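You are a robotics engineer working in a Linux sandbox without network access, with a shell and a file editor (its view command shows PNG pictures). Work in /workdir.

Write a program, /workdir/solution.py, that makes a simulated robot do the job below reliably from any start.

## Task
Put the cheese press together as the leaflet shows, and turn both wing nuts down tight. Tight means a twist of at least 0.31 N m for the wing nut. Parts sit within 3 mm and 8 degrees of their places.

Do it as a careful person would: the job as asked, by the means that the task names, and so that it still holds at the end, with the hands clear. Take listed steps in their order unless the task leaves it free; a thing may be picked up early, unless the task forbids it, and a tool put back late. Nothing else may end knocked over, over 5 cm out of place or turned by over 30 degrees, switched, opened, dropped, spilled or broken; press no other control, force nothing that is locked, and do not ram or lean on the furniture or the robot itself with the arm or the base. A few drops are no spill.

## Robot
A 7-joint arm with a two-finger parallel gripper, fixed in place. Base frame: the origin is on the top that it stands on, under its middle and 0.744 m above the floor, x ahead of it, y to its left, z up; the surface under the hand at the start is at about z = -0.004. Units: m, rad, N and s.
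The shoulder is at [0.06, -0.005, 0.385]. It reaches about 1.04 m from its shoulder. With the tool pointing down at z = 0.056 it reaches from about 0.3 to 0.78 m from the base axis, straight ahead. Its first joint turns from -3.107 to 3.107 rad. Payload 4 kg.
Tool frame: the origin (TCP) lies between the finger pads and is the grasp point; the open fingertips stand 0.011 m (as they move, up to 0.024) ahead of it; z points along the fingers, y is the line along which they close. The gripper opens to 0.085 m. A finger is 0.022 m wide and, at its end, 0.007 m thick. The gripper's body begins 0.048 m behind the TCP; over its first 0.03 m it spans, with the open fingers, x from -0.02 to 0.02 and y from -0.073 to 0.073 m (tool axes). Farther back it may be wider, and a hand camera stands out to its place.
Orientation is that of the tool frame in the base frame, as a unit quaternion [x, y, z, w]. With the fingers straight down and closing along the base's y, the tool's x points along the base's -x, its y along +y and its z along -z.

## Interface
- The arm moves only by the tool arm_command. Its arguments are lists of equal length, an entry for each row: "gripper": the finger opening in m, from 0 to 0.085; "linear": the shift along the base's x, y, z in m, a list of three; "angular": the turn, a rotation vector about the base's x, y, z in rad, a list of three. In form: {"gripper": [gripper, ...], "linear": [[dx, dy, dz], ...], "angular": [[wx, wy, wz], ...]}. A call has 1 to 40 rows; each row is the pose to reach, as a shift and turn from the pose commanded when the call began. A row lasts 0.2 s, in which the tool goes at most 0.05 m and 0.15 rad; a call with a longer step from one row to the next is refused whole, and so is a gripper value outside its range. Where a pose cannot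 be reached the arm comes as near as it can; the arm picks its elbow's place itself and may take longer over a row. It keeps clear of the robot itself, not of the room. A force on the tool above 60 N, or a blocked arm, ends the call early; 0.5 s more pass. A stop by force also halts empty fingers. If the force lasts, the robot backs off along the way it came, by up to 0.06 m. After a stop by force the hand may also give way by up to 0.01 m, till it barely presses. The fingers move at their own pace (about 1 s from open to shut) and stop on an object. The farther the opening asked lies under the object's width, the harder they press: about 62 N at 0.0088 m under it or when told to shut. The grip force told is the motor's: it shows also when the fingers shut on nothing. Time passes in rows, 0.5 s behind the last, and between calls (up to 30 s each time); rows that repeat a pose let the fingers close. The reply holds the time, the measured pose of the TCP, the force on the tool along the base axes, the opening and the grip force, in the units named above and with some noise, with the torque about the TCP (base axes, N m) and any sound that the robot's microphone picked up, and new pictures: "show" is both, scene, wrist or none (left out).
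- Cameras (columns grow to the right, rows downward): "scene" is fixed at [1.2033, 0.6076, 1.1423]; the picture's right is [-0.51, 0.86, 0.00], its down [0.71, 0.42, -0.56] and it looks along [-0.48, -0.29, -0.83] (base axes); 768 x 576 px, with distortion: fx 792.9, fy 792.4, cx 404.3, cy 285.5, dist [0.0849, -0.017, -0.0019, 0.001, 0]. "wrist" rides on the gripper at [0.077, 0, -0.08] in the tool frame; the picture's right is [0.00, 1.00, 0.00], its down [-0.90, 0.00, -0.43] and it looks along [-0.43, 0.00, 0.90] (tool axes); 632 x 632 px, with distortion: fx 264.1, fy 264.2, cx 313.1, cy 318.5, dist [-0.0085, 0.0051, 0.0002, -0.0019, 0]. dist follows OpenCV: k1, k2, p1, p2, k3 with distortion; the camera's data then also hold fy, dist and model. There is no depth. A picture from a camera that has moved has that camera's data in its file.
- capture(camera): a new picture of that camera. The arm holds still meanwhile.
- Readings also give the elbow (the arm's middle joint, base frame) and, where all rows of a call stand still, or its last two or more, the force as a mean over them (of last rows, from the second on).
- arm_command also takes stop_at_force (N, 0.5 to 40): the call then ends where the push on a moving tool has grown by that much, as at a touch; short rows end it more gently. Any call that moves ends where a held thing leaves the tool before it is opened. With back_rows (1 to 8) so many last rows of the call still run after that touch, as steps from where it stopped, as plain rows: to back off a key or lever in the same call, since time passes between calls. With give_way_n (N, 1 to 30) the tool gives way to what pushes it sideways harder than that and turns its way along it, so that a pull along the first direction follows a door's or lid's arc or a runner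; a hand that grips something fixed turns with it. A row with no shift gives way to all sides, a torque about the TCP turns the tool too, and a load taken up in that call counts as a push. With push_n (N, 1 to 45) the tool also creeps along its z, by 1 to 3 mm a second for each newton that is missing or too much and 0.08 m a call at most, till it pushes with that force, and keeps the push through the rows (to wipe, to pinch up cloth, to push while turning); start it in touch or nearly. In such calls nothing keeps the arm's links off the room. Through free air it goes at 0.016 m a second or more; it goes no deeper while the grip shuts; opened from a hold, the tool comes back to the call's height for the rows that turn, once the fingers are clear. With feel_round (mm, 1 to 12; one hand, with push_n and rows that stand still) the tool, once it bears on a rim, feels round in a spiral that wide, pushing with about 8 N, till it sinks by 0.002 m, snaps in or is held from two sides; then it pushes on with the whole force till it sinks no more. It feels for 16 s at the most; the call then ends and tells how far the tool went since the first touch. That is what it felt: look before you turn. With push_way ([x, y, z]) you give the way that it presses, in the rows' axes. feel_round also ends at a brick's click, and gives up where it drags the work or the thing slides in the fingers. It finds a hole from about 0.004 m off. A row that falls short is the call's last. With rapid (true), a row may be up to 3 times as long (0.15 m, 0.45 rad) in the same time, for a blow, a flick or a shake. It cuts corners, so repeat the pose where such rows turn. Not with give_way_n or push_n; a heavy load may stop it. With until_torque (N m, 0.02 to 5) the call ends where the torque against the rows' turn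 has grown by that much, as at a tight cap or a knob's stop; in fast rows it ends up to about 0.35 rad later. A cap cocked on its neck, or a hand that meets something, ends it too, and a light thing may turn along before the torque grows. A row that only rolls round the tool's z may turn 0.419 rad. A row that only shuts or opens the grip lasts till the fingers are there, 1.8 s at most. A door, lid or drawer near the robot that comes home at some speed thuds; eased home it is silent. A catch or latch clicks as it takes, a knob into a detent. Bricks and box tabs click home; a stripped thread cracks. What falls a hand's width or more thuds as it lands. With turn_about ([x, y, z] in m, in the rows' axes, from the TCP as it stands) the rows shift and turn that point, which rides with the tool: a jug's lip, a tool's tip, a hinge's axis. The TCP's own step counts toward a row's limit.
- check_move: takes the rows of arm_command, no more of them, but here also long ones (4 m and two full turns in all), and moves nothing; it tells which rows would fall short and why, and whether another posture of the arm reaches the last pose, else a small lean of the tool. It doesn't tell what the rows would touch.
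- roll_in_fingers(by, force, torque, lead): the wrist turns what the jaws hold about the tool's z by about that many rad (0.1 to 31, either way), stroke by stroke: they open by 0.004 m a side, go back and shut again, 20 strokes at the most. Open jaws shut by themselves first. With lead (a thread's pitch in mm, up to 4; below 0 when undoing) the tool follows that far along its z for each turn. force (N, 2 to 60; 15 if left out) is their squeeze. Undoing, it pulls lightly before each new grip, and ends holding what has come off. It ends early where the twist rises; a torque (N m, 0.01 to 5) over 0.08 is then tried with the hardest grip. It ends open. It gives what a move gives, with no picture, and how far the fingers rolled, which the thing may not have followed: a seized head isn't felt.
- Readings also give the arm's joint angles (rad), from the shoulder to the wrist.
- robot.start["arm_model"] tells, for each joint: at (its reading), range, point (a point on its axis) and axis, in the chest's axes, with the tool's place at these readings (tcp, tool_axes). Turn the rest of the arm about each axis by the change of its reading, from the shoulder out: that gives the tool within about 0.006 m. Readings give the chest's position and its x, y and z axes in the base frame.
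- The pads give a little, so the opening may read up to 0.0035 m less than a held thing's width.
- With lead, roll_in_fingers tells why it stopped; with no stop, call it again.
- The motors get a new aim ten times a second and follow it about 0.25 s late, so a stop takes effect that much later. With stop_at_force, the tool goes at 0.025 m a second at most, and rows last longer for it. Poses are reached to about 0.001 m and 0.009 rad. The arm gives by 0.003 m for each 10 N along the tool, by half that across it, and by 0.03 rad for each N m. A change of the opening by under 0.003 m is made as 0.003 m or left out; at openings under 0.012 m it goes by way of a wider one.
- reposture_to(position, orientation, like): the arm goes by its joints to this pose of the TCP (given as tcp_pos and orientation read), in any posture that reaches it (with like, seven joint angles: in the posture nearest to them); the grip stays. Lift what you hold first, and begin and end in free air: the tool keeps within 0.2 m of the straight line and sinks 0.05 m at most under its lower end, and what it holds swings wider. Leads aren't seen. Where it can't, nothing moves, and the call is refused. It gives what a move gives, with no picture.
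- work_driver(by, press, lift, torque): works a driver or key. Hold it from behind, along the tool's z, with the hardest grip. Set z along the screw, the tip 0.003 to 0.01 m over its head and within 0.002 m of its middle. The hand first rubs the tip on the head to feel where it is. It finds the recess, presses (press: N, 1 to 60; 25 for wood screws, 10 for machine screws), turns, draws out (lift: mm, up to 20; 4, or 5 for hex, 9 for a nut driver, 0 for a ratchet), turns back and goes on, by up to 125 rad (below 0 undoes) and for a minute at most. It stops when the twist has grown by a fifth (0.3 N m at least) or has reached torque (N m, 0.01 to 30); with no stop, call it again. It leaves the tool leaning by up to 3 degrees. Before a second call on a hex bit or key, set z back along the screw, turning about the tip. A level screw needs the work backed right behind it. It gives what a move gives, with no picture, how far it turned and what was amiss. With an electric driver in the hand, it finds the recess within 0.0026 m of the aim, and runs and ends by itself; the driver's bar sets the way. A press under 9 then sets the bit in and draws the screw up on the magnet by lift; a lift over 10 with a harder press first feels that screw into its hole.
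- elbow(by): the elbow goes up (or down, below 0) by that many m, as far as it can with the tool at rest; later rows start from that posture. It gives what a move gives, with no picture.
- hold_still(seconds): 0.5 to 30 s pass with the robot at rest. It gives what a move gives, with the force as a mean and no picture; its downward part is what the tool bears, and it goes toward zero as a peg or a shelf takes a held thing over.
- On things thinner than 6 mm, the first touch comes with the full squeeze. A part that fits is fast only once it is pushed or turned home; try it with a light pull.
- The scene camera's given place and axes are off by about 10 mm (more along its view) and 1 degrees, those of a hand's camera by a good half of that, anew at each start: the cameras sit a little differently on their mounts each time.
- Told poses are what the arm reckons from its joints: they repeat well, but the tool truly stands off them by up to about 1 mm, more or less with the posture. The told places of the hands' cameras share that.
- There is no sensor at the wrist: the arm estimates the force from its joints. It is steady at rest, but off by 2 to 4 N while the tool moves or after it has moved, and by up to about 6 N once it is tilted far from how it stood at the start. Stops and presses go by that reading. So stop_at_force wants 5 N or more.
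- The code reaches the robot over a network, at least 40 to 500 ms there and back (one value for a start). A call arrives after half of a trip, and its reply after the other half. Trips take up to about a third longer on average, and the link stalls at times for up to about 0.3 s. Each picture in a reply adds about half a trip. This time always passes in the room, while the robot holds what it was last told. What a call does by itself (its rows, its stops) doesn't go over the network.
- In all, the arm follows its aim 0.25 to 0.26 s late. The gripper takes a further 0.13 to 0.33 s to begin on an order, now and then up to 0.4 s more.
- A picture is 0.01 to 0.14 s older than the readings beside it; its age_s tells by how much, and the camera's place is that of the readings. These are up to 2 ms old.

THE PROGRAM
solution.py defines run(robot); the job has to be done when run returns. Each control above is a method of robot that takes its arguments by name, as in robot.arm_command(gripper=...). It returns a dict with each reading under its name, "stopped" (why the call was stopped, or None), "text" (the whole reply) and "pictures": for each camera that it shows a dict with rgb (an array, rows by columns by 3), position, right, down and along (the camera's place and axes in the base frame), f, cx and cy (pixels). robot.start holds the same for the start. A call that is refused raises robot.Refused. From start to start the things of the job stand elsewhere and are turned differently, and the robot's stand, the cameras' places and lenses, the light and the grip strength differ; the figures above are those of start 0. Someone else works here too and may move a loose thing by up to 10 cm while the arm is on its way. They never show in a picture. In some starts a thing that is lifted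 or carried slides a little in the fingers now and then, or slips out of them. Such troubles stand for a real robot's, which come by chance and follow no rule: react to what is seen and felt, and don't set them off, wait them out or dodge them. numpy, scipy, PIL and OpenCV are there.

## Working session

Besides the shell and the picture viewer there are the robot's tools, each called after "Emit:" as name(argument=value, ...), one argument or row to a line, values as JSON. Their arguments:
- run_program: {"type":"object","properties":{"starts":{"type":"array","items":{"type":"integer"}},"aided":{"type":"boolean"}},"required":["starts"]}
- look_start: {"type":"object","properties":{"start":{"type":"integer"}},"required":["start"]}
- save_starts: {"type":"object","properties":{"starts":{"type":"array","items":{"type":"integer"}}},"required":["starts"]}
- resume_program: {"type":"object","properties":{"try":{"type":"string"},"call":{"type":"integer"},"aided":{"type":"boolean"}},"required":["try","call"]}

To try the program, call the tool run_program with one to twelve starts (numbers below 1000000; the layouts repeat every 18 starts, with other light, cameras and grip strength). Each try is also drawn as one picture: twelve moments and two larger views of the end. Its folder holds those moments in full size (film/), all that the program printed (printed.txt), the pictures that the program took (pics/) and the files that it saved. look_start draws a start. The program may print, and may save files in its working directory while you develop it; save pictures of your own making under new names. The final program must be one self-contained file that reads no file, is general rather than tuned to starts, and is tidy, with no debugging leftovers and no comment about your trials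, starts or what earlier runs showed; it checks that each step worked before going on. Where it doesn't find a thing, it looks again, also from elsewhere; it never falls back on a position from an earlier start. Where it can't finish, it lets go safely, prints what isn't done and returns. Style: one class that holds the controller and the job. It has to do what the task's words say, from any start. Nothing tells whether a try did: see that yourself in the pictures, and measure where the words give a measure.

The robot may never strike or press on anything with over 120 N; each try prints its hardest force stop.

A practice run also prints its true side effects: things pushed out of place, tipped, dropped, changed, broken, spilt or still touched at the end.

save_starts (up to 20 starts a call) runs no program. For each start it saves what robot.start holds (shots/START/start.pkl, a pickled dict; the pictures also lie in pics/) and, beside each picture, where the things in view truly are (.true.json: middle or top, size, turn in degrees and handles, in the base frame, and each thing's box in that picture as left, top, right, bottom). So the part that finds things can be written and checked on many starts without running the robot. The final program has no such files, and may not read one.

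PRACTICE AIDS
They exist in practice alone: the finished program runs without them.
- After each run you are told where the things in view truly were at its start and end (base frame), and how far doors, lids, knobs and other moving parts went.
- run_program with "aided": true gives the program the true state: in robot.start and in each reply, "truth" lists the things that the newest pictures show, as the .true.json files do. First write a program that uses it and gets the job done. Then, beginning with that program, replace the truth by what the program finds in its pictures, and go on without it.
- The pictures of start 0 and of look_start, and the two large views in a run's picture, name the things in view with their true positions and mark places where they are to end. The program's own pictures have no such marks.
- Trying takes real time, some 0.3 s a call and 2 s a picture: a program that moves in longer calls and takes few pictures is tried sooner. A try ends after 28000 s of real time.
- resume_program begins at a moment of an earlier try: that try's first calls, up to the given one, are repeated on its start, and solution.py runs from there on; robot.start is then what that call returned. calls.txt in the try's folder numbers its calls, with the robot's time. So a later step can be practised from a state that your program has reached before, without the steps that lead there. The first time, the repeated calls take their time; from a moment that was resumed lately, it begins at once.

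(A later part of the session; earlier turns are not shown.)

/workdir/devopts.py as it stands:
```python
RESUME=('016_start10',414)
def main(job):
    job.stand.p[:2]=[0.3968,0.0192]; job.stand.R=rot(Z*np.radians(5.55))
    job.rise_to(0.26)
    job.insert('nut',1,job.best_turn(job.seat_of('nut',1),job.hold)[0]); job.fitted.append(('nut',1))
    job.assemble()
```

```bash
cd /workdir && ls && wc -l src/*.py devtail.py devopts.py && cat build.sh && cat src/50_press.py
```

```text
__pycache__
build.sh
cal.py
dev.py
devopts.py
devtail.py
exp1.py
exp2.py
kin.py
lay.py
lib.py
mont.py
o1.txt
o2.txt
pics
prof.py
prof2.py
runs
s2.py
s3.py
s4.py
s5.py
s6.py
shots
solution.py
src
start0
survey_exp.py
t1.py
t2.py
t3.py
t4.py
t5.py
v
   61 src/10_geom.py
  139 src/20_shapes.py
  300 src/30_vision.py
  164 src/40_space.py
   45 src/45_find.py
   93 src/47_grips.py
  593 src/50_press.py
   79 devtail.py
    6 devopts.py
 1480 total
#!/bin/bash
cd /workdir
if [ "$1" = final ]; then cat src/*.py > solution.py; else cat src/*.py devtail.py > solution.py; fi
python3 -m py_compile solution.py && wc -l solution.py


# ---------------------------------------------------------------------------------------------
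# The job
# ---------------------------------------------------------------------------------------------

STEPS = [('pan', 0), ('mould', 0), ('follower', 0), ('pusher', 0), ('pressure bar', 0),
         ('spring', 1), ('spring', -1), ('top bar', 0), ('collar', 1), ('collar', -1), ('nut', 1), ('nut', -1)]
HOME = np.array([0.53, 0.1, 0.33])
WORK_AREA = (np.array([0.5, 0.1, 0.0]), 0.55)
WIDE_OPEN = 0.085
LIKELY, SURE = 0.3, 0.42        # edge support at which a part is worth a closer look, or taken as seen
LEAD = 0.0015 / (2 * np.pi)     # how far a nut sinks for each rad
PRESS = 0.0025                  # how far the hand aims below a nut that it turns
TIGHT = 0.31                    # N m
TOUCH = 7                       # N
FEELING_ROUND = [heading(2 * np.pi * i / n + n) * radius
                 for radius, n in ((0.0013, 6), (0.0026, 10), (0.004, 14)) for i in range(n)]


class CheesePress:
    """Finds the parts with the hand camera and fits them in the leaflet's order.
    A step that goes wrong raises RuntimeError and is tried again from a fresh look."""

    def __init__(self, robot):
        self.robot = robot
        self.opening = WIDE_OPEN
        self.mount = np.zeros(6)
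        self.scenery = [solid(flat(SHOULDER), np.eye(3), radius=0.06, z=(0, 0.42)),
                        solid(np.array([0.0, 0.08, 0.0]), np.eye(3), (0.15, 0.18), z=(0, 0.1))]
        self.stand = self.table = self.free_area = None
        self.loose, self.fitted, self.nuts, self.stand_views = [], [], {}, []
        self.held = self.hold = None
        self.is_tight = False
        self.note(robot.start)

    # ----- the arm -----

    def note(self, reply, goal=None):
        """Takes in the readings.  Rows count from the commanded pose, the goal; where a call
        doesn't leave that known, the measured pose stands in for it."""
        self.p, self.R = np.array(reply['tcp_pos']), Rotation.from_quat(reply['orientation']).as_matrix()
        self.width, self.joints, self.reply = reply['width'], reply['joint angles'], reply
        self.goal, self.arrivals = (goal, self.arrivals) if goal else ((self.p, self.R), 0)

    def follow(self, poses, **options):
        """Runs the tool through the poses; tells whether it got to the last without a stop."""
        for first in range(0, len(poses), 30):
            rows, (p, axes) = poses[first:first + 30], self.goal
            reply = self.robot.arm_command(gripper=[float(self.opening)] * len(rows),
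                                           linear=[(row[0] - p).tolist() for row in rows],
                                           angular=[rotvec(row[1] @ axes.T).tolist() for row in rows], **options)
            short = any(key.startswith('out of reach') for key in reply)
            self.note(reply, None if short or reply['stopped'] or 'push_n' in options else rows[-1])
            if self.held and not self.is_gripping(self.hold):
                name, self.held = self.held.name, None
                raise RuntimeError(f'the {name} slipped out of the fingers')
            if short:
                raise RuntimeError('the arm fell short')
            if reply['stopped']:
                return False
        return True

    def is_gripping(self, hold):
        return max(hold.width - 0.0042, hold.shut + 0.0012) < self.width < hold.width + 0.005

    def fly(self, poses):
        """Through free air, and to rest.  What is left over there corrects the goal."""
        if not self.follow(poses):
            raise RuntimeError('the hand met something')
        p, axes = self.goal
        if norm(self.p - p) > 0.001:
            self.follow([self.goal] * 2)
        self.arrivals += 1
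        share = 1 / min(self.arrivals, 3)
        self.goal = p + share * (self.p - p), rot(share * rotvec(self.R @ axes.T)) @ axes

    def move(self, p, axes=None, step=0.025):
        self.fly(line_between(self.goal, (p, self.goal[1] if axes is None else axes), step))

    def settle(self, p, axes):
        for _ in range(3):
            self.move(p, axes)
            if norm(self.p - p) < 0.0007:
                break

    def feel(self, p, axes, step=0.003, force=TOUCH):
        """A slow straight move that ends at a touch; tells whether there was one."""
        return not self.follow(line_between(self.goal, (p, axes), step), stop_at_force=force)

    def set_fingers(self, opening):
        self.opening = opening
        self.follow([self.goal] * 3)

    def rise_to(self, z):
        if z > self.p[2]:
            self.move(within_reach(at_height(self.goal[0], z), self.R))

    def swing_to(self, p, axes):
        self.fly(swing_between(self.goal, (p, axes), self.joints[6]) + [(p, axes)])

    def travel(self, p, axes):
        """Up, round the base and down, as high as the things in the way ask for."""
        spheres, bodies = self.spheres(self.width if self.held else WIDE_OPEN, self.held, self.hold), self.bodies()
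        lowest = max(self.p[2], p[2])
        for z in np.arange(lowest, max(lowest, 0.45) + 0.01, 0.02):
            up, over = ((within_reach(at_height(q, z), a), a) for q, a in (self.goal, (p, axes)))
            swing = [up] + swing_between(up, over, self.joints[6])
            if clearance(*map(np.array, zip(*swing)), spheres, bodies, self.table).min() > 0.022:
                break
        self.fly(line_between(self.goal, up) + swing + [over] + line_between(over, (p, axes), 0.03))

    def go_home(self):
        """To the high pose from which the work is seen, with the elbow up and the wrist untwisted."""
        self.rise_to(HOME[2] + 0.04)
        out = float(bearing(HOME - SHOULDER))
        self.note(self.robot.reposture_to(position=HOME.tolist(), like=[out, 0.5, 0, 1.45, 0, 1.2, 0],
                                          orientation=Rotation.from_matrix(pointing_down(out)).as_quat().tolist()))

    # ----- what is where -----

    def seat_of(self, name, side):
        k = self.stand.scale * MM
        return make_part(name, self.stand.p + self.stand.R @ [side * ROD_SPAN * k, 0, KINDS[name].seat * k],
                         self.stand.R, self.stand.scale)

    def bodies(self, but=None):
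        parts = [self.stand] + [self.seat_of(*step) for step in self.fitted] + self.loose
        return self.scenery + [body for part in parts if part is not but for body in solids_of(part)]

    def floors(self):
        """Where parts may lie other than on the table: (height, centre, radius)."""
        k = self.stand.scale * MM
        return [(pan.p[2] + PAN_FLOOR * k, pan.p, 45 * k) for pan in self.loose if pan.name == 'pan']

    def floor_at(self, p):
        return max([z for z, centre, radius in self.floors() if norm(flat(p - centre)) < radius] + [self.table])

    def look(self):
        picture = self.robot.capture(camera='wrist')['pictures']['wrist']
        return make_view(picture, (self.p, self.R), self.width, self.mount)

    def look_round(self):
        """Pictures of the whole work area."""
        views = []
        for distance_out, sides in ((0.33, (-0.5, 0.2, 0.9)), (0.62, (0.95, 0.55, 0.15, -0.25))):
            for side in sides:
                p = at_height(SHOULDER + heading(side) * distance_out, HOME[2])
                self.swing_to(p, pointing_down(side) @ rot(Y * 0.3))
                views.append(self.look())
        return views

    def get_bearings(self):
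        """Calibrates the hand camera, then finds the stand, the leaflet and the loose parts."""
        self.go_home()
        views = []
        for roll, tilt in ((2.4, 0 * X), (1.2, Y), (0, X), (0, -Y), (0, -X), (-1.2, Y), (-2.4, 0 * X)):
            self.swing_to(HOME, pointing_down(bearing(HOME - SHOULDER) + roll) @ rot(0.45 * tilt))
            views.append(self.look())
        views += self.look_round()
        pairs = matched_rays(views)
        self.mount = solve_mount(pairs)
        for view in views:
            remount(view, self.mount)
        self.stand = find_stand(views, *WORK_AREA)
        if self.stand.score < SURE:
            raise RuntimeError('the stand is not in sight')
        self.table = self.stand.p[2]
        leaflet = leaflet_solid(triangulated(pairs), self.table)
        self.scenery += [leaflet] if leaflet else []
        self.update(views, *WORK_AREA, LIKELY)
        footprints = [part.p + outline(part) @ part.R.T for part in self.loose + [self.stand] if part.score > SURE]
        self.free_area = cv2.convexHull(np.vstack(footprints + [SHOULDER])[:, :2].astype(np.float32))

    def update(self, views, centre, half, least, focus=None):
        """Brings the loose parts within a square up to date.  One that isn't seen is kept, with no score."""
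        chart = make_map(views, centre, half, 0.002)
        within = [part for part in self.loose if np.abs(flat(part.p - centre)).max() < half or not part.score]
        self.loose = [part for part in self.loose if all(part is not other for other in within)]
        for name in KINDS:
            wanted = sum(step[0] == name and step not in self.fitted for step in STEPS)
            unseen = [part for part in within if part.name == name]
            found = [refit(part, views) for part in unseen]
            if name == focus or len(self.named(name)) + sum(part.score > SURE for part in found) < wanted:
                found += [part for floor in {self.table, *(floor[0] for floor in self.floors())}
                          for part in sightings(name, chart, floor, self.stand.scale, self.bodies())
                          if self.floor_at(part.p) == floor]
            for part in sorted(found, key=lambda part: -part.score):
                if part.score > least and len(self.named(name)) < wanted and not is_taken(part, self.bodies()):
                    self.loose.append(part)
                    unseen = sorted(unseen, key=lambda old: norm(old.p - part.p))[1:]
            self.loose += [posed(part, part.p) for part in unseen[:max(0, wanted - len(self.named(name)))]]

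    def named(self, name):
        return [part for part in self.loose if part.name == name]

    def inspect(self, point, least_back=0.12):
        """Two pictures of a place from close by and different sides."""
        self.opening = WIDE_OPEN
        out = bearing(point - SHOULDER)
        lean = np.interp(norm(flat(point - SHOULDER)), (0.15, 0.35, 0.62, 0.9), (-0.45, 0, 0, 0.6))
        views = []
        for roll in np.array([0.8, -0.8]) * np.copysign(1, self.joints[6]):
            axes = rot(np.cross(heading(out), Z) * lean) @ pointing_down(out + roll)
            for back in np.arange(least_back, 0.4, 0.02):
                p = within_reach(point - axes[:, 2] * back, axes)
                if clearance(p, axes, hand_spheres(WIDE_OPEN), self.bodies(), self.table)[0] > 0.03:
                    break
            self.travel(p, axes)
            views.append(self.look())
        return views

    def find(self, name, near):
        """The loose part of that name that is nearest to a place, as seen from close by."""
        for _ in range(3):
            for _ in range(3):
                hints = [part for part in self.named(name) if part.score]
                if not hints:
                    break
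                centre = middle_of(min(hints, key=lambda part: norm(part.p - near)))
                views = self.inspect(centre, 0.17 if name.endswith('bar') else 0.12)
                self.update(views, centre, 0.13, SURE, name)
                for part in self.named(name):
                    if part.score > SURE and norm(flat(middle_of(part) - centre)) < 0.015:
                        return part, views
            self.survey()
        raise RuntimeError(f'the {name} is not in sight')

    def survey(self):
        self.opening = WIDE_OPEN
        self.go_home()
        views = self.look_round()
        self.check_stand(views)
        self.update(views, *WORK_AREA, LIKELY)

    def check_stand(self, views):
        """Follows the stand, should it have been shifted."""
        for view in views:
            view.screens = [body for step in self.fitted for body in solids_of(self.seat_of(*step))]
        seen = fit(self.stand, views, ON_TABLE)
        if seen.score < SURE:
            guesses = candidates(make_map(views, self.stand.p, 0.15, 0.003), self.stand, np.arange(-0.8, 0.8, 0.03), 4)
            seen = max([seen] + [fit(guess, views, ON_TABLE) for guess in guesses], key=lambda stand: stand.score)
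        if seen.score < LIKELY:
            raise RuntimeError('the stand is not in sight')
        if norm(seen.p - self.stand.p) + 0.09 * norm(rotvec(seen.R @ self.stand.R.T)) > 0.003:
            self.stand, self.stand_views = seen, []
        self.stand_views = self.stand_views[-3:] + views
        self.stand = fit(self.stand, self.stand_views, ON_TABLE)

    # ----- planning -----

    @staticmethod
    def spheres(opening, part=None, hold=None):
        """What may hit something, in the tool's axes: the hand and the part in it."""
        spheres = hand_spheres(opening)
        spheres[spheres[:, 3] > 0.015, 3] += 0.006
        if part is None:
            return spheres
        points = (outline(part)[::2] - hold.p) @ hold.R
        return np.vstack([spheres, np.column_stack([points, np.zeros(len(points))])])

    def effort(self, p, axes, spheres, bodies):
        """How awkward each of the tool's poses is; infinite where it is out of reach or has no room."""
        effort = np.full(len(p), np.inf)
        good = reachable(p, axes)
        if good.any():
            p, axes = p[good], axes[good]
            room = np.clip(clearance(p, axes, spheres, bodies, self.table), 1e-6, 0.04)
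            span = norm(wrist_of(p, axes) - SHOULDER)
            strain = np.maximum(0, np.maximum(span - REACH[1], REACH[0] - span) + 0.03)
            twist = roll_of(p, axes) ** 2 * (0.05 + 0.5 * tilt_of(-axes) ** 2)
            effort[good] = np.where(room > 0.0015, 0.008 / room + 18 * strain + twist, np.inf)
        return effort

    def ranked_holds(self, part):
        ways = holds(part, self.floor_at(part.p))
        p, axes = map(np.array, zip(*(tool_pose(part.p, part.R, hold) for hold in ways)))
        spheres, bodies = self.spheres(ways[0].open), self.bodies(but=part)
        costs = np.max([self.effort(p - axes[..., 2] * back, axes, spheres, bodies) for back in (0, 0.025, 0.05)], 0)
< truncated lines 330-335 >
...p.arange(0, 2 * np.pi, np.pi if seat.name.endswith('bar') else np.pi / 12)
        p, axes = tool_pose(seat.p, rot(np.outer(turns, Z)) @ seat.R, hold)
        spheres, bodies = self.spheres(hold.open), self.bodies()
        above = (ROD_TOP - KINDS[seat.name].seat) * seat.scale * MM + 0.03
        costs = np.max([self.effort(p + Z * up, axes, spheres, bodies) for up in (0.004, above)], 0)
        if seat.name == 'nut':
            costs -= 2 * roll_of(p, axes)
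        return turns[np.argmin(costs)], costs.min()

    def best_spot(self, part, hold, tilt):
        """Where to set the part down, at that tilt, so that it is easy to take again."""
        rest = resting(part.name, tilt, self.table, part.scale)
        again = rest if abs(tilt) > 1 else resting(part.name, 0, self.table, part.scale)
        next_hold = min(holds(again, self.table), key=lambda way: way.cost + 0.01 * abs(way.R[2, 2] + 1))
        spots = np.array([(x, y, 0) for x in np.arange(0.1, 0.8, 0.025) for y in np.arange(-0.4, 0.7, 0.025)
                          if cv2.pointPolygonTest(self.free_area, (x, y), True) > -0.02])
        bodies = self.bodies(but=part)
        room = np.min([distance(body, spots + Z * (self.table + 0.01), filled=True) for body in bodies], 0)
        spots, room = spots[room > 0.03], room[room > 0.03]
        turns = rot(np.outer(np.arange(0, 2 * np.pi, np.pi / 8), Z))
        spots, turns = np.repeat(spots, len(turns), 0), np.tile(turns, (len(spots), 1, 1))
        costs = 1.5 * norm(flat(spots - part.p)) + 0.03 / np.repeat(np.minimum(room, 0.08), 16)
        for pose, way, spheres in ((rest, hold, self.spheres(hold.open, part, hold)),
                                   (again, next_hold, self.spheres(next_hold.open))):
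            good = np.isfinite(costs)
            costs[good] += self.effort(*tool_pose(spots[good] + pose.p, turns[good] @ pose.R, way), spheres, bodies)
        if not np.isfinite(costs).any():
            raise RuntimeError(f'there is no free spot for the {part.name}')
        best = np.argmin(costs)
        return posed(part, spots[best] + rest.p, turns[best] @ rest.R)

    # ----- handling -----

    def pick_up(self, part, hold, views):
        self.opening = hold.open
        p, axes = tool_pose(part.p, part.R, hold)
        self.travel(p - axes[:, 2] * 0.05, axes)
        view = self.look()
        seen = refit(part, [view])
        if seen.score < LIKELY or norm(seen.p - part.p) > 0.005:
            raise RuntimeError(f'the {part.name} is no longer where it was')
        seen = refit(part, views + [view])
        p, axes = tool_pose(seen.p, seen.R, hold)
        self.settle(p - axes[:, 2] * 0.03, axes)
        if hold.above_floor is None:
            if self.feel(p, axes) and norm(self.p - p) > 0.003:
                raise RuntimeError(f'the fingers met something beside the {part.name}')
        else:
            advance = (fingertip(hold.width) - fingertip(hold.open)) * -axes[2, 2]
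            self.feel(p, axes)
            self.feel(p - Z * (advance + 0.005), axes, step=0.0015)
            if self.p[2] > p[2] + 0.003:
                raise RuntimeError(f'the fingers met something beside the {part.name}')
            p = at_height(p, self.p[2] + advance + hold.above_floor)
        self.settle(p, axes)
        self.set_fingers(hold.shut)
        if not self.is_gripping(hold):
            raise RuntimeError(f'the fingers missed the {part.name}')
        self.loose = [other for other in self.loose if other is not part]
        centred = seen.p + self.R[:, 1] * np.dot(self.p - p, self.R[:, 1])
        self.held, self.hold = seen, taken_at(hold, posed(seen, centred), self.p, self.R)
        self.grip_view = self.look()
        self.move(within_reach(self.goal[0] + Z * 0.02, self.R), step=0.008)

    def in_hand(self):
        return posed(self.held, *part_pose(self.p, self.R, self.hold))

    def let_go(self):
        self.held = None
        self.set_fingers(self.hold.open)

    def set_down(self, spot):
        p, axes = tool_pose(spot.p, spot.R, self.hold)
        self.travel(p + Z * 0.03, axes)
        self.feel(p - Z * 0.012, axes, step=0.002)
        self.let_go()
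        spot.score = SURE
        self.loose.append(spot)
        self.rise_to(self.p[2] + 0.06)

    def aim(self, name, side, turn):
        """The tool's pose for the held part on its seat, after a look at both."""
        view = self.look()
        part = self.in_hand()
        hide(view, part.p + outline(part) @ part.R.T)
        self.check_stand([view])
        seat = self.seat_of(name, side)
        return tool_pose(seat.p, rot(Z * turn) @ seat.R, self.hold)

    def find_middle(self, p, axes):
        """The middle of the play that the held part has in what guides it, found by pushing each way."""
        p = at_height(p, self.p[2])
        for shift, turn in [(X, 0), (Y, 0)] + [(0 * X, 0.02)] * self.held.name.endswith('bar'):
            ends = []
            for sign in (1, -1):
                self.follow([(p + sign * 0.0022 * shift, rot(Z * sign * turn) @ axes)] * 2)
                ends.append((np.dot(self.p - p, shift), rotvec(self.R @ axes.T)[2] * bool(turn)))
            along, about = np.mean(ends, 0)
            p, axes = p + along * shift, rot(Z * about) @ axes
        return p, axes

    def lower(self, p, axes):
        """Lowers the held part till the tool is at p's height, feeling round where it catches."""
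        spec, k, z = KINDS[self.held.name], self.stand.scale * MM, p[2]
        shifts, shift = iter(FEELING_ROUND), 0
        for _ in FEELING_ROUND:
            self.settle(at_height(p + shift, self.p[2]), axes)
            for _ in range(2):
                self.feel(at_height(p + shift, z - 0.003), axes, step=0.0025)
                if self.p[2] - z < min(0.55 * (spec.ledge - spec.seat) * k, 0.006):
                    return
            is_guided = self.p[2] - z < (spec.entry - spec.seat) * k - 0.008
            self.move(self.p + Z * 0.003)
            p, axes, shift = (*self.find_middle(p + shift, axes), 0) if is_guided else (p, axes, next(shifts))
        raise RuntimeError(f"the {self.held.name} doesn't go in")

    def insert(self, name, side, turn):
        spec, k = KINDS[name], self.stand.scale * MM
        seat = self.seat_of(name, side)
        p, axes = tool_pose(seat.p, rot(Z * turn) @ seat.R, self.hold)
        self.travel(p + Z * ((ROD_TOP - spec.seat) * k + 0.03), axes)
        p, axes = self.aim(name, side, turn)
        self.settle(at_height(p, self.p[2]), axes)
        if self.feel(p + Z * ((spec.entry - spec.seat) * k + 0.008), axes, step=0.005, force=10):
            raise RuntimeError(f'the {name} met something on its way down')
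        p, axes = self.aim(name, side, turn)
        if name == 'nut':
            self.start_nut(side, p, axes)
        else:
            self.lower(p, axes)
        self.let_go()
        self.rise_over_press()
        if not self.is_seated(name, side, [self.look()]):
            raise RuntimeError(f'the {name} is not seen on its seat')

    def rise_over_press(self):
        self.rise_to(self.table + ROD_TOP * self.stand.scale * MM + 0.06)

    def is_seated(self, name, side, views):
        self.check_stand(views)
        seat = self.nuts[side].part if name == 'nut' and side in self.nuts else self.seat_of(name, side)
        seen = fit(seat, views, ON_TABLE if has_heading(seat) else [SHIFT_X, SHIFT_Y])
        self.last_seen = seen, seat
        return seen.score > LIKELY and norm(seen.p - seat.p) < 0.004

    # ----- the nuts -----

    def roll(self, angle, step=0.24, lift=0.0, lead=0.0, **options):
        """Lifts the hand, then turns it about the vertical; tells whether it got through without a stop."""
        (p, axes), n = self.goal, int(np.ceil(abs(angle) / step))
        return self.follow([(p + Z * (lift + lead * a), rot(Z * a) @ axes) for a in np.linspace(0, angle, n + 1)],
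                           **options)

    def start_nut(self, side, p, axes):
        """Sets the held nut on its rod and turns it under a light push, till it withstands a light pull."""
        above, angle = self.p[2], roll_of(p, axes) + np.pi / 2
        for shift in [0] + FEELING_ROUND[:16]:
            self.settle(at_height(p + shift, above), axes)
            self.feel(p + shift - Z * 0.003, axes, step=0.001)
            self.roll(-angle, lift=-0.0012, lead=LEAD)
            z = self.p[2]
            self.roll(0, lift=0.0032)
            if self.p[2] - z < 0.0008:
                self.roll(0, lift=-0.0015)
                self.nuts[side] = Record(part=self.in_hand(), hold=self.hold, depth=angle * LEAD)
                return
            self.roll(angle, lift=-0.002, lead=LEAD)
        raise RuntimeError("the nut doesn't take on its thread")

    def straddle(self, nut):
        """Brings the open fingers to the wing tips of a started nut, with room to turn it on."""
        view = self.look()
        upright = [posed(nut.part, nut.part.p, rot(Z * turn)) for turn in np.arange(0, np.pi, 0.15)]
        seen = max((refit(guess, [view]) for guess in upright), key=lambda part: part.score)
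        if seen.score < LIKELY:
            raise RuntimeError('the nut is not seen on its rod')
        nut.part = seen
        p, axes = self.stroke_start(nut)
        self.swing_to(at_height(p, self.p[2]), axes)
        if self.feel(p, axes, step=0.005) and self.p[2] > p[2] + 0.003:
            raise RuntimeError('the fingers met something beside the nut')

    @staticmethod
    def stroke_start(nut):
        poses = [tool_pose(nut.part.p, rot(Z * (bearing(nut.part.R[:, 0]) + turn)), nut.hold) for turn in (0, np.pi)]
        return min(poses, key=lambda pose: abs(roll_of(*pose) - 0.6))

    def stroke(self, nut, angle, squeeze, step):
        """Grips the nut and turns it down, pressing so that the stand stays; tells whether it came to a stop."""
        self.set_fingers(nut.hold.width - squeeze)
        if self.reply['grip_force'] < 10:
            raise RuntimeError('the fingers missed the nut')
        yaw = bearing(self.R[:, 0])
        is_free = self.roll(-angle, step, lift=-PRESS, lead=LEAD, until_torque=0.4)
        turned = wrap(yaw - bearing(self.R[:, 0]) - angle / 2) + angle / 2
        nut.depth += turned * LEAD
        nut.part = posed(nut.part, nut.part.p - Z * turned * LEAD, rot(-Z * turned) @ nut.part.R)
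        return not is_free

    def twist(self):
        """Winds the wrist against a nut at its stop, then lets go; gives the greatest twist that it bore."""
        slack, most = self.reply['torque'][2], 0.0
        for _ in range(8):
            self.roll(-0.007)
            most = max(most, self.reply['torque'][2] - slack)
            if most > 1.8 * TIGHT:
                break
        return most

    def turn_down(self, nut, depth):
        """Turns a started nut down by half turns, till it is that deep or tight; tells whether it is tight."""
        self.opening = nut.hold.open
        p, axes = self.stroke_start(nut)
        self.travel(p + Z * 0.04, axes)
        self.straddle(nut)
        for _ in range(20):
            if nut.depth > depth:
                break
            stopped = self.stroke(nut, roll_of(*self.goal) + np.pi / 2, 0.005, 0.24)
            self.set_fingers(nut.hold.open)
            if stopped:
                self.straddle(nut)
                is_tight = self.stroke(nut, 0.6, 0.01, 0.015) and self.twist() > 1.4 * TIGHT
                self.set_fingers(nut.hold.open)
                if is_tight:
                    self.rise_over_press()
                    return True
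            p, axes = self.stroke_start(nut)
            self.roll(roll_of(p, axes) - roll_of(*self.goal), lift=p[2] - self.p[2])
        self.rise_over_press()
        return False

    def tighten_nuts(self):
        """Turns the nuts down in turn, so that the top bar stays level, till each is still tight after the other."""
        gap = (ROD_TOP - KINDS['nut'].seat) * self.stand.scale * MM
        tight_in_a_row = 0
        for beyond, side in zip((-0.001, 0.002, 0.002, 0.004, 0.004, 0.006, 0.006, 0.006), itertools.cycle((-1, 1))):
            tight_in_a_row = tight_in_a_row + 1 if self.turn_down(self.nuts[side], gap + beyond) else 0
            if tight_in_a_row == 3:
                self.is_tight = True
                return
        raise RuntimeError("the nuts don't come tight")

    # ----- the steps -----

    def fit_part(self, name, side):
        """Takes a part of that name, by way of a free spot if need be, and puts it on its seat."""
        near = self.seat_of(name, side).p
        for _ in range(6):
            part, views = self.find(name, near)
            hold, turn = self.choose(part, self.seat_of(name, side))
            if turn is not None:
                self.pick_up(part, hold, views)
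                self.insert(name, side, turn)
                return
            near = self.shift(part, hold, views).p
        raise RuntimeError(f'the {name} cannot be brought into a good grip')

    def choose(self, part, seat):
        """The best hold and, if that one brings the part straight to its seat, its turn there."""
        best = (np.inf, None, None)
        for cost, hold in self.ranked_holds(part):
            if cost > best[0]:
                break
            turn, more = self.best_turn(seat, hold) if hold.direct and is_upright(part) else (None, 1.0)
            if cost + more < best[0]:
                best = (cost + more, hold, turn)
        if best[1] is None:
            raise RuntimeError(f'there is no way to take the {part.name}')
        return best[1:]

    def shift(self, part, hold, views):
        """Moves a part to a free spot, and stands it up if the hold allows."""
        tilt = 0 if is_upright(part) else righting_tilt(hold) if hold.direct else tilt_of(part.R)
        spot = self.best_spot(part, hold, tilt)
        self.pick_up(part, hold, views)
        self.set_down(spot)
        return spot

    def empty_pan(self):
        """Takes out whatever lies in the pan."""
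        for _ in range(4):
            pan, _ = self.find('pan', self.stand.p)
            inside = [part for part in self.loose if part.p[2] > self.table + 0.002 and self.floor_at(part.p) > self.table
                      and part is not pan]
            if not inside:
                return
            part, views = self.find(inside[0].name, pan.p)
            self.shift(part, self.ranked_holds(part)[0][1], views)
        raise RuntimeError('the pan cannot be emptied')

    def work(self):
        if self.stand is None:
            self.get_bearings()
        for name, side in STEPS:
            if (name, side) not in self.fitted:
                if name == 'pan':
                    self.empty_pan()
                self.fit_part(name, side)
                self.fitted.append((name, side))
        self.tighten_nuts()

    def assemble(self):
        self.work()


def run(robot):
    CheesePress(robot).assemble()
```

```bash
cd /workdir && sed -n 262,285p src/50_press.py; cat src/10_geom.py src/20_shapes.py
```

```text
    def effort(self, p, axes, spheres, bodies):
        """How awkward each of the tool's poses is; infinite where it is out of reach or has no room."""
        effort = np.full(len(p), np.inf)
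        good = reachable(p, axes)
        if good.any():
            p, axes = p[good], axes[good]
            room = np.clip(clearance(p, axes, spheres, bodies, self.table), 1e-6, 0.04)
            span = norm(wrist_of(p, axes) - SHOULDER)
            strain = np.maximum(0, np.maximum(span - REACH[1], REACH[0] - span) + 0.03)
            twist = roll_of(p, axes) ** 2 * (0.05 + 0.5 * tilt_of(-axes) ** 2)
            effort[good] = np.where(room > 0.0015, 0.008 / room + 18 * strain + twist, np.inf)
        return effort

    def ranked_holds(self, part):
        ways = holds(part, self.floor_at(part.p))
        p, axes = map(np.array, zip(*(tool_pose(part.p, part.R, hold) for hold in ways)))
        spheres, bodies = self.spheres(ways[0].open), self.bodies(but=part)
        costs = np.max([self.effort(p - axes[..., 2] * back, axes, spheres, bodies) for back in (0, 0.025, 0.05)], 0)
        costs += [hold.cost for hold in ways]
        return [(costs[i], ways[i]) for i in np.argsort(costs) if np.isfinite(costs[i])]

    def best_turn(self, seat, hold):
        """The turn about the vertical in which the part is best put on its seat, and the effort."""
import itertools
from types import SimpleNamespace as Record

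import cv2
import numpy as np
from scipy.optimize import least_squares
from scipy.spatial.transform import Rotation

MM = 0.001
X, Y, Z = np.eye(3)


# ---------------------------------------------------------------------------------------------
# Small geometry helpers
# ---------------------------------------------------------------------------------------------

def norm(v):
    return np.linalg.norm(v, axis=-1)


def unit(v):
    v = np.asarray(v, float)
    return v / np.maximum(norm(v), 1e-12)[..., None]


def wrap(angle):
    return (angle + np.pi) % (2 * np.pi) - np.pi


def rot(vector):
    return Rotation.from_rotvec(vector).as_matrix()


def rotvec(matrix):
    return Rotation.from_matrix(matrix).as_rotvec()


def heading(angle):
    return np.array([np.cos(angle), np.sin(angle), 0.0])


def bearing(v):
    return np.arctan2(v[..., 1], v[..., 0])


def at_height(p, z):
    return np.array([p[0], p[1], z])


def flat(v):
    return v * np.array([1.0, 1.0, 0.0])


def pointing_down(yaw):
    """Tool axes with the fingers straight down and the hand camera on the side of yaw."""
    return rot(Z * yaw) @ np.diag([1.0, -1.0, -1.0])


def tilt_of(axes):
    return np.arccos(np.clip(axes[..., 2, 2], -1, 1))


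# ---------------------------------------------------------------------------------------------
# The parts' shapes, in mm at unit scale, with the origin in the middle of the underside.
# A shape is a table of edge samples: point, tangent, the normals of the two faces that meet
# there, and a radius, which is not zero where the edge is the outline of a round side.
# ---------------------------------------------------------------------------------------------

ROD_SPAN = 89.8
ROD_TOP = 200.4
ROD_RADIUS = 4.5
PLATE = (237.0, 142.0, 33.0)
PAN_FLOOR = 3.8
WING = [(9.3, 2.8), (20.7, 8.8), (22.0, 17.0), (20.6, 21.8), (14.0, 22.7), (12.3, 21.0), (8.2, 12.0)]


def edge_rows(points, tangents, face_a, face_b, radius=0.0):
    n = len(points)
    columns = [np.broadcast_to(c, (n, 3)) for c in (points, tangents, face_a, face_b)]
    return np.column_stack(columns + [np.broadcast_to(radius, n)])


def ring(radius, z, seen='above', x=0.0):
    """A level circle; seen names the faces that meet in it."""
    angles = np.linspace(0, 2 * np.pi, int(np.clip(radius * 2.4, 20, 72)), endpoint=False)
    out = np.column_stack([np.cos(angles), np.sin(angles), 0 * angles])
    faces = {'above': (Z, out), 'below': (-Z, out), 'top': (Z, Z), 'bottom': (-Z, -Z),
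             'outside': (out, out), 'behind': (-out, -out)}[seen]
    return edge_rows(out * radius + [x, 0, z], np.cross(Z, out), *faces)


def flank(radius_low, z_low, radius_high, z_high, x=0.0, spacing=3.0):
    """The two outlines of a round side."""
    t = np.linspace(0.08, 0.92, max(3, int((z_high - z_low) / spacing)))
    points = np.outer(z_low + t * (z_high - z_low), Z) + x * X
    radius = radius_low + t * (radius_high - radius_low)
    return np.vstack([edge_rows(points, Z, Z, Z, sign * radius) for sign in (1, -1)])


def segment(a, b, face_a, face_b, spacing):
    a, b = np.array(a, float), np.array(b, float)
    n = max(1, round(norm(b - a) / spacing))
    return edge_rows(a + np.outer((np.arange(n) + 0.5) / n, b - a), unit(b - a), face_a, face_b)


def slab(length, width, height, corner, spacing):
    rows = []
    for out, along, reach, half in ((X, Y, length, width), (Y, X, width, length)):
        for side in (out, -out):
            a, b = (side * reach / 2 + along * k * (half / 2 - corner) for k in (-1, 1))
            step = min(spacing, half / 9)
            rows += [segment(a + Z * height, b + Z * height, Z, side, step),
                     segment(a, b, side, side, 2 * step)]
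    return np.vstack(rows)


def wings():
    rows = []
    for side, face in itertools.product((1, -1), (Y, -Y)):
        corners = [np.array([side * x, 0, z]) + 1.7 * face for x, z in WING]
        for a, b in zip(corners, corners[1:]):
            rim = unit(np.cross(Y, b - a)) * side
            rows.append(segment(a, b, face, rim, 2.2))
    return np.vstack(rows)


def rods():
    return np.vstack([part for x in (-ROD_SPAN, ROD_SPAN) for part in (
        ring(ROD_RADIUS - 0.45, ROD_TOP, x=x),
        flank(ROD_RADIUS, ROD_TOP - 20, ROD_RADIUS, ROD_TOP - 1, x, 2.0),
        flank(ROD_RADIUS, 45, ROD_RADIUS, ROD_TOP - 20, x, 9.0))])


def holes(height):
    return [ring(5.4, height, x=x) for x in (-ROD_SPAN, ROD_SPAN)]


def kind(edges, radius, height, length=0.0, seat=0.0, entry=ROD_TOP, ledge=None, rests=(0,)):
    """radius: half the width; length: for long parts; seat: its underside's height in the press;
    entry: the height from which it is guided there; ledge: the lowest at which it can be caught;
    rests: the tilts at which it may lie about."""
    return Record(edges=np.vstack(edges), radius=radius, height=height, length=length, seat=seat,
                  entry=entry, ledge=ledge or entry, rests=np.radians(rests))


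KINDS = {
    'stand': kind([slab(*PLATE, 8, 8), ring(61.5, PLATE[2]), rods()], PLATE[1] / 2, PLATE[2], PLATE[0]),
    'pan': kind([ring(60.5, 19.0), ring(58.2, 19.0), ring(50.3, 8.8), ring(60.5, 0.5, 'outside')],
                60.5, 19.3, seat=29.5, entry=33.0),
    'mould': kind([ring(47.3, 68.4), ring(45.0, 68.4), ring(47.3, 1.0, 'outside'),
                   flank(47.3, 2, 47.3, 66, spacing=5)], 47.3, 68.4, seat=33.3, entry=38.3),
    'follower': kind([ring(43.6, 7.8), ring(12.0, 50.3), ring(14.2, 47.3, 'outside'),
                      flank(14.2, 10, 14.2, 47)], 43.6, 50.3, seat=37.3, entry=101.7),
    'pusher': kind([ring(21.8, 75.3), ring(6.3, 84.5), ring(21.8, 1.0, 'outside'),
                    flank(21.8, 2, 21.8, 74, spacing=4)], 21.8, 84.5, seat=45.5, entry=87.6, rests=(0, 90)),
    'pressure bar': kind([slab(218, 32.3, 17.3, 4, 6), ring(8.3, 17.4), *holes(17.4)],
                         16.15, 17.3, 218, seat=120.8, ledge=129),
    'top bar': kind([slab(210, 24.6, 9.4, 4, 6), *holes(9.4)], 12.3, 9.4, 210, seat=176.3),
    'spring': kind([ring(8.7, 35.0, 'behind'), ring(8.7, 3.2, 'outside'), flank(8.6, 2, 8.6, 36, spacing=1.2)],
                   8.8, 38.2, seat=138.1, rests=(0, 90)),
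    'nut': kind([ring(8.0, 12.0), ring(4.8, 12.0, 'top'), flank(9.4, 0, 8.0, 12), wings(),
                 ring(9.4, 0.2, 'below'), ring(4.8, 0.2, 'bottom')],
                9.5, 22.7, 44, seat=194.2, rests=(0, 119)),
    'collar': kind([ring(11.3, 8.3), ring(5.3, 8.3), ring(11.2, 0.3, 'outside')], 11.3, 8.5, seat=185.7),
}


def make_part(name, p, axes, scale):
    return Record(name=name, p=np.array(p, float), R=np.array(axes, float), scale=scale, score=0.0)


def posed(part, p, axes=None):
    return make_part(part.name, p, part.R if axes is None else axes, part.scale)


def outline(part):
    """Points on the part's edges, from its origin in its own axes (m)."""
    edges = KINDS[part.name].edges
    return edges[edges[:, 12] == 0, :3] * part.scale * MM


def resting(name, tilt, floor, scale):
    """A part at x = y = 0 that rests on the floor, tilted about its x."""
    part = make_part(name, Z * floor, rot(X * tilt), scale)
    if tilt:
        part.p[2] -= (outline(part) @ part.R[2]).min()
    return part


def middle_of(part):
    return part.p + part.R[:, 2] * KINDS[part.name].height * part.scale * MM / 2


def is_upright(part):
    return tilt_of(part.R) < 0.5


def has_heading(part):
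    """Whether a turn about the vertical shows."""
    return KINDS[part.name].length > 0 or not is_upright(part)
```

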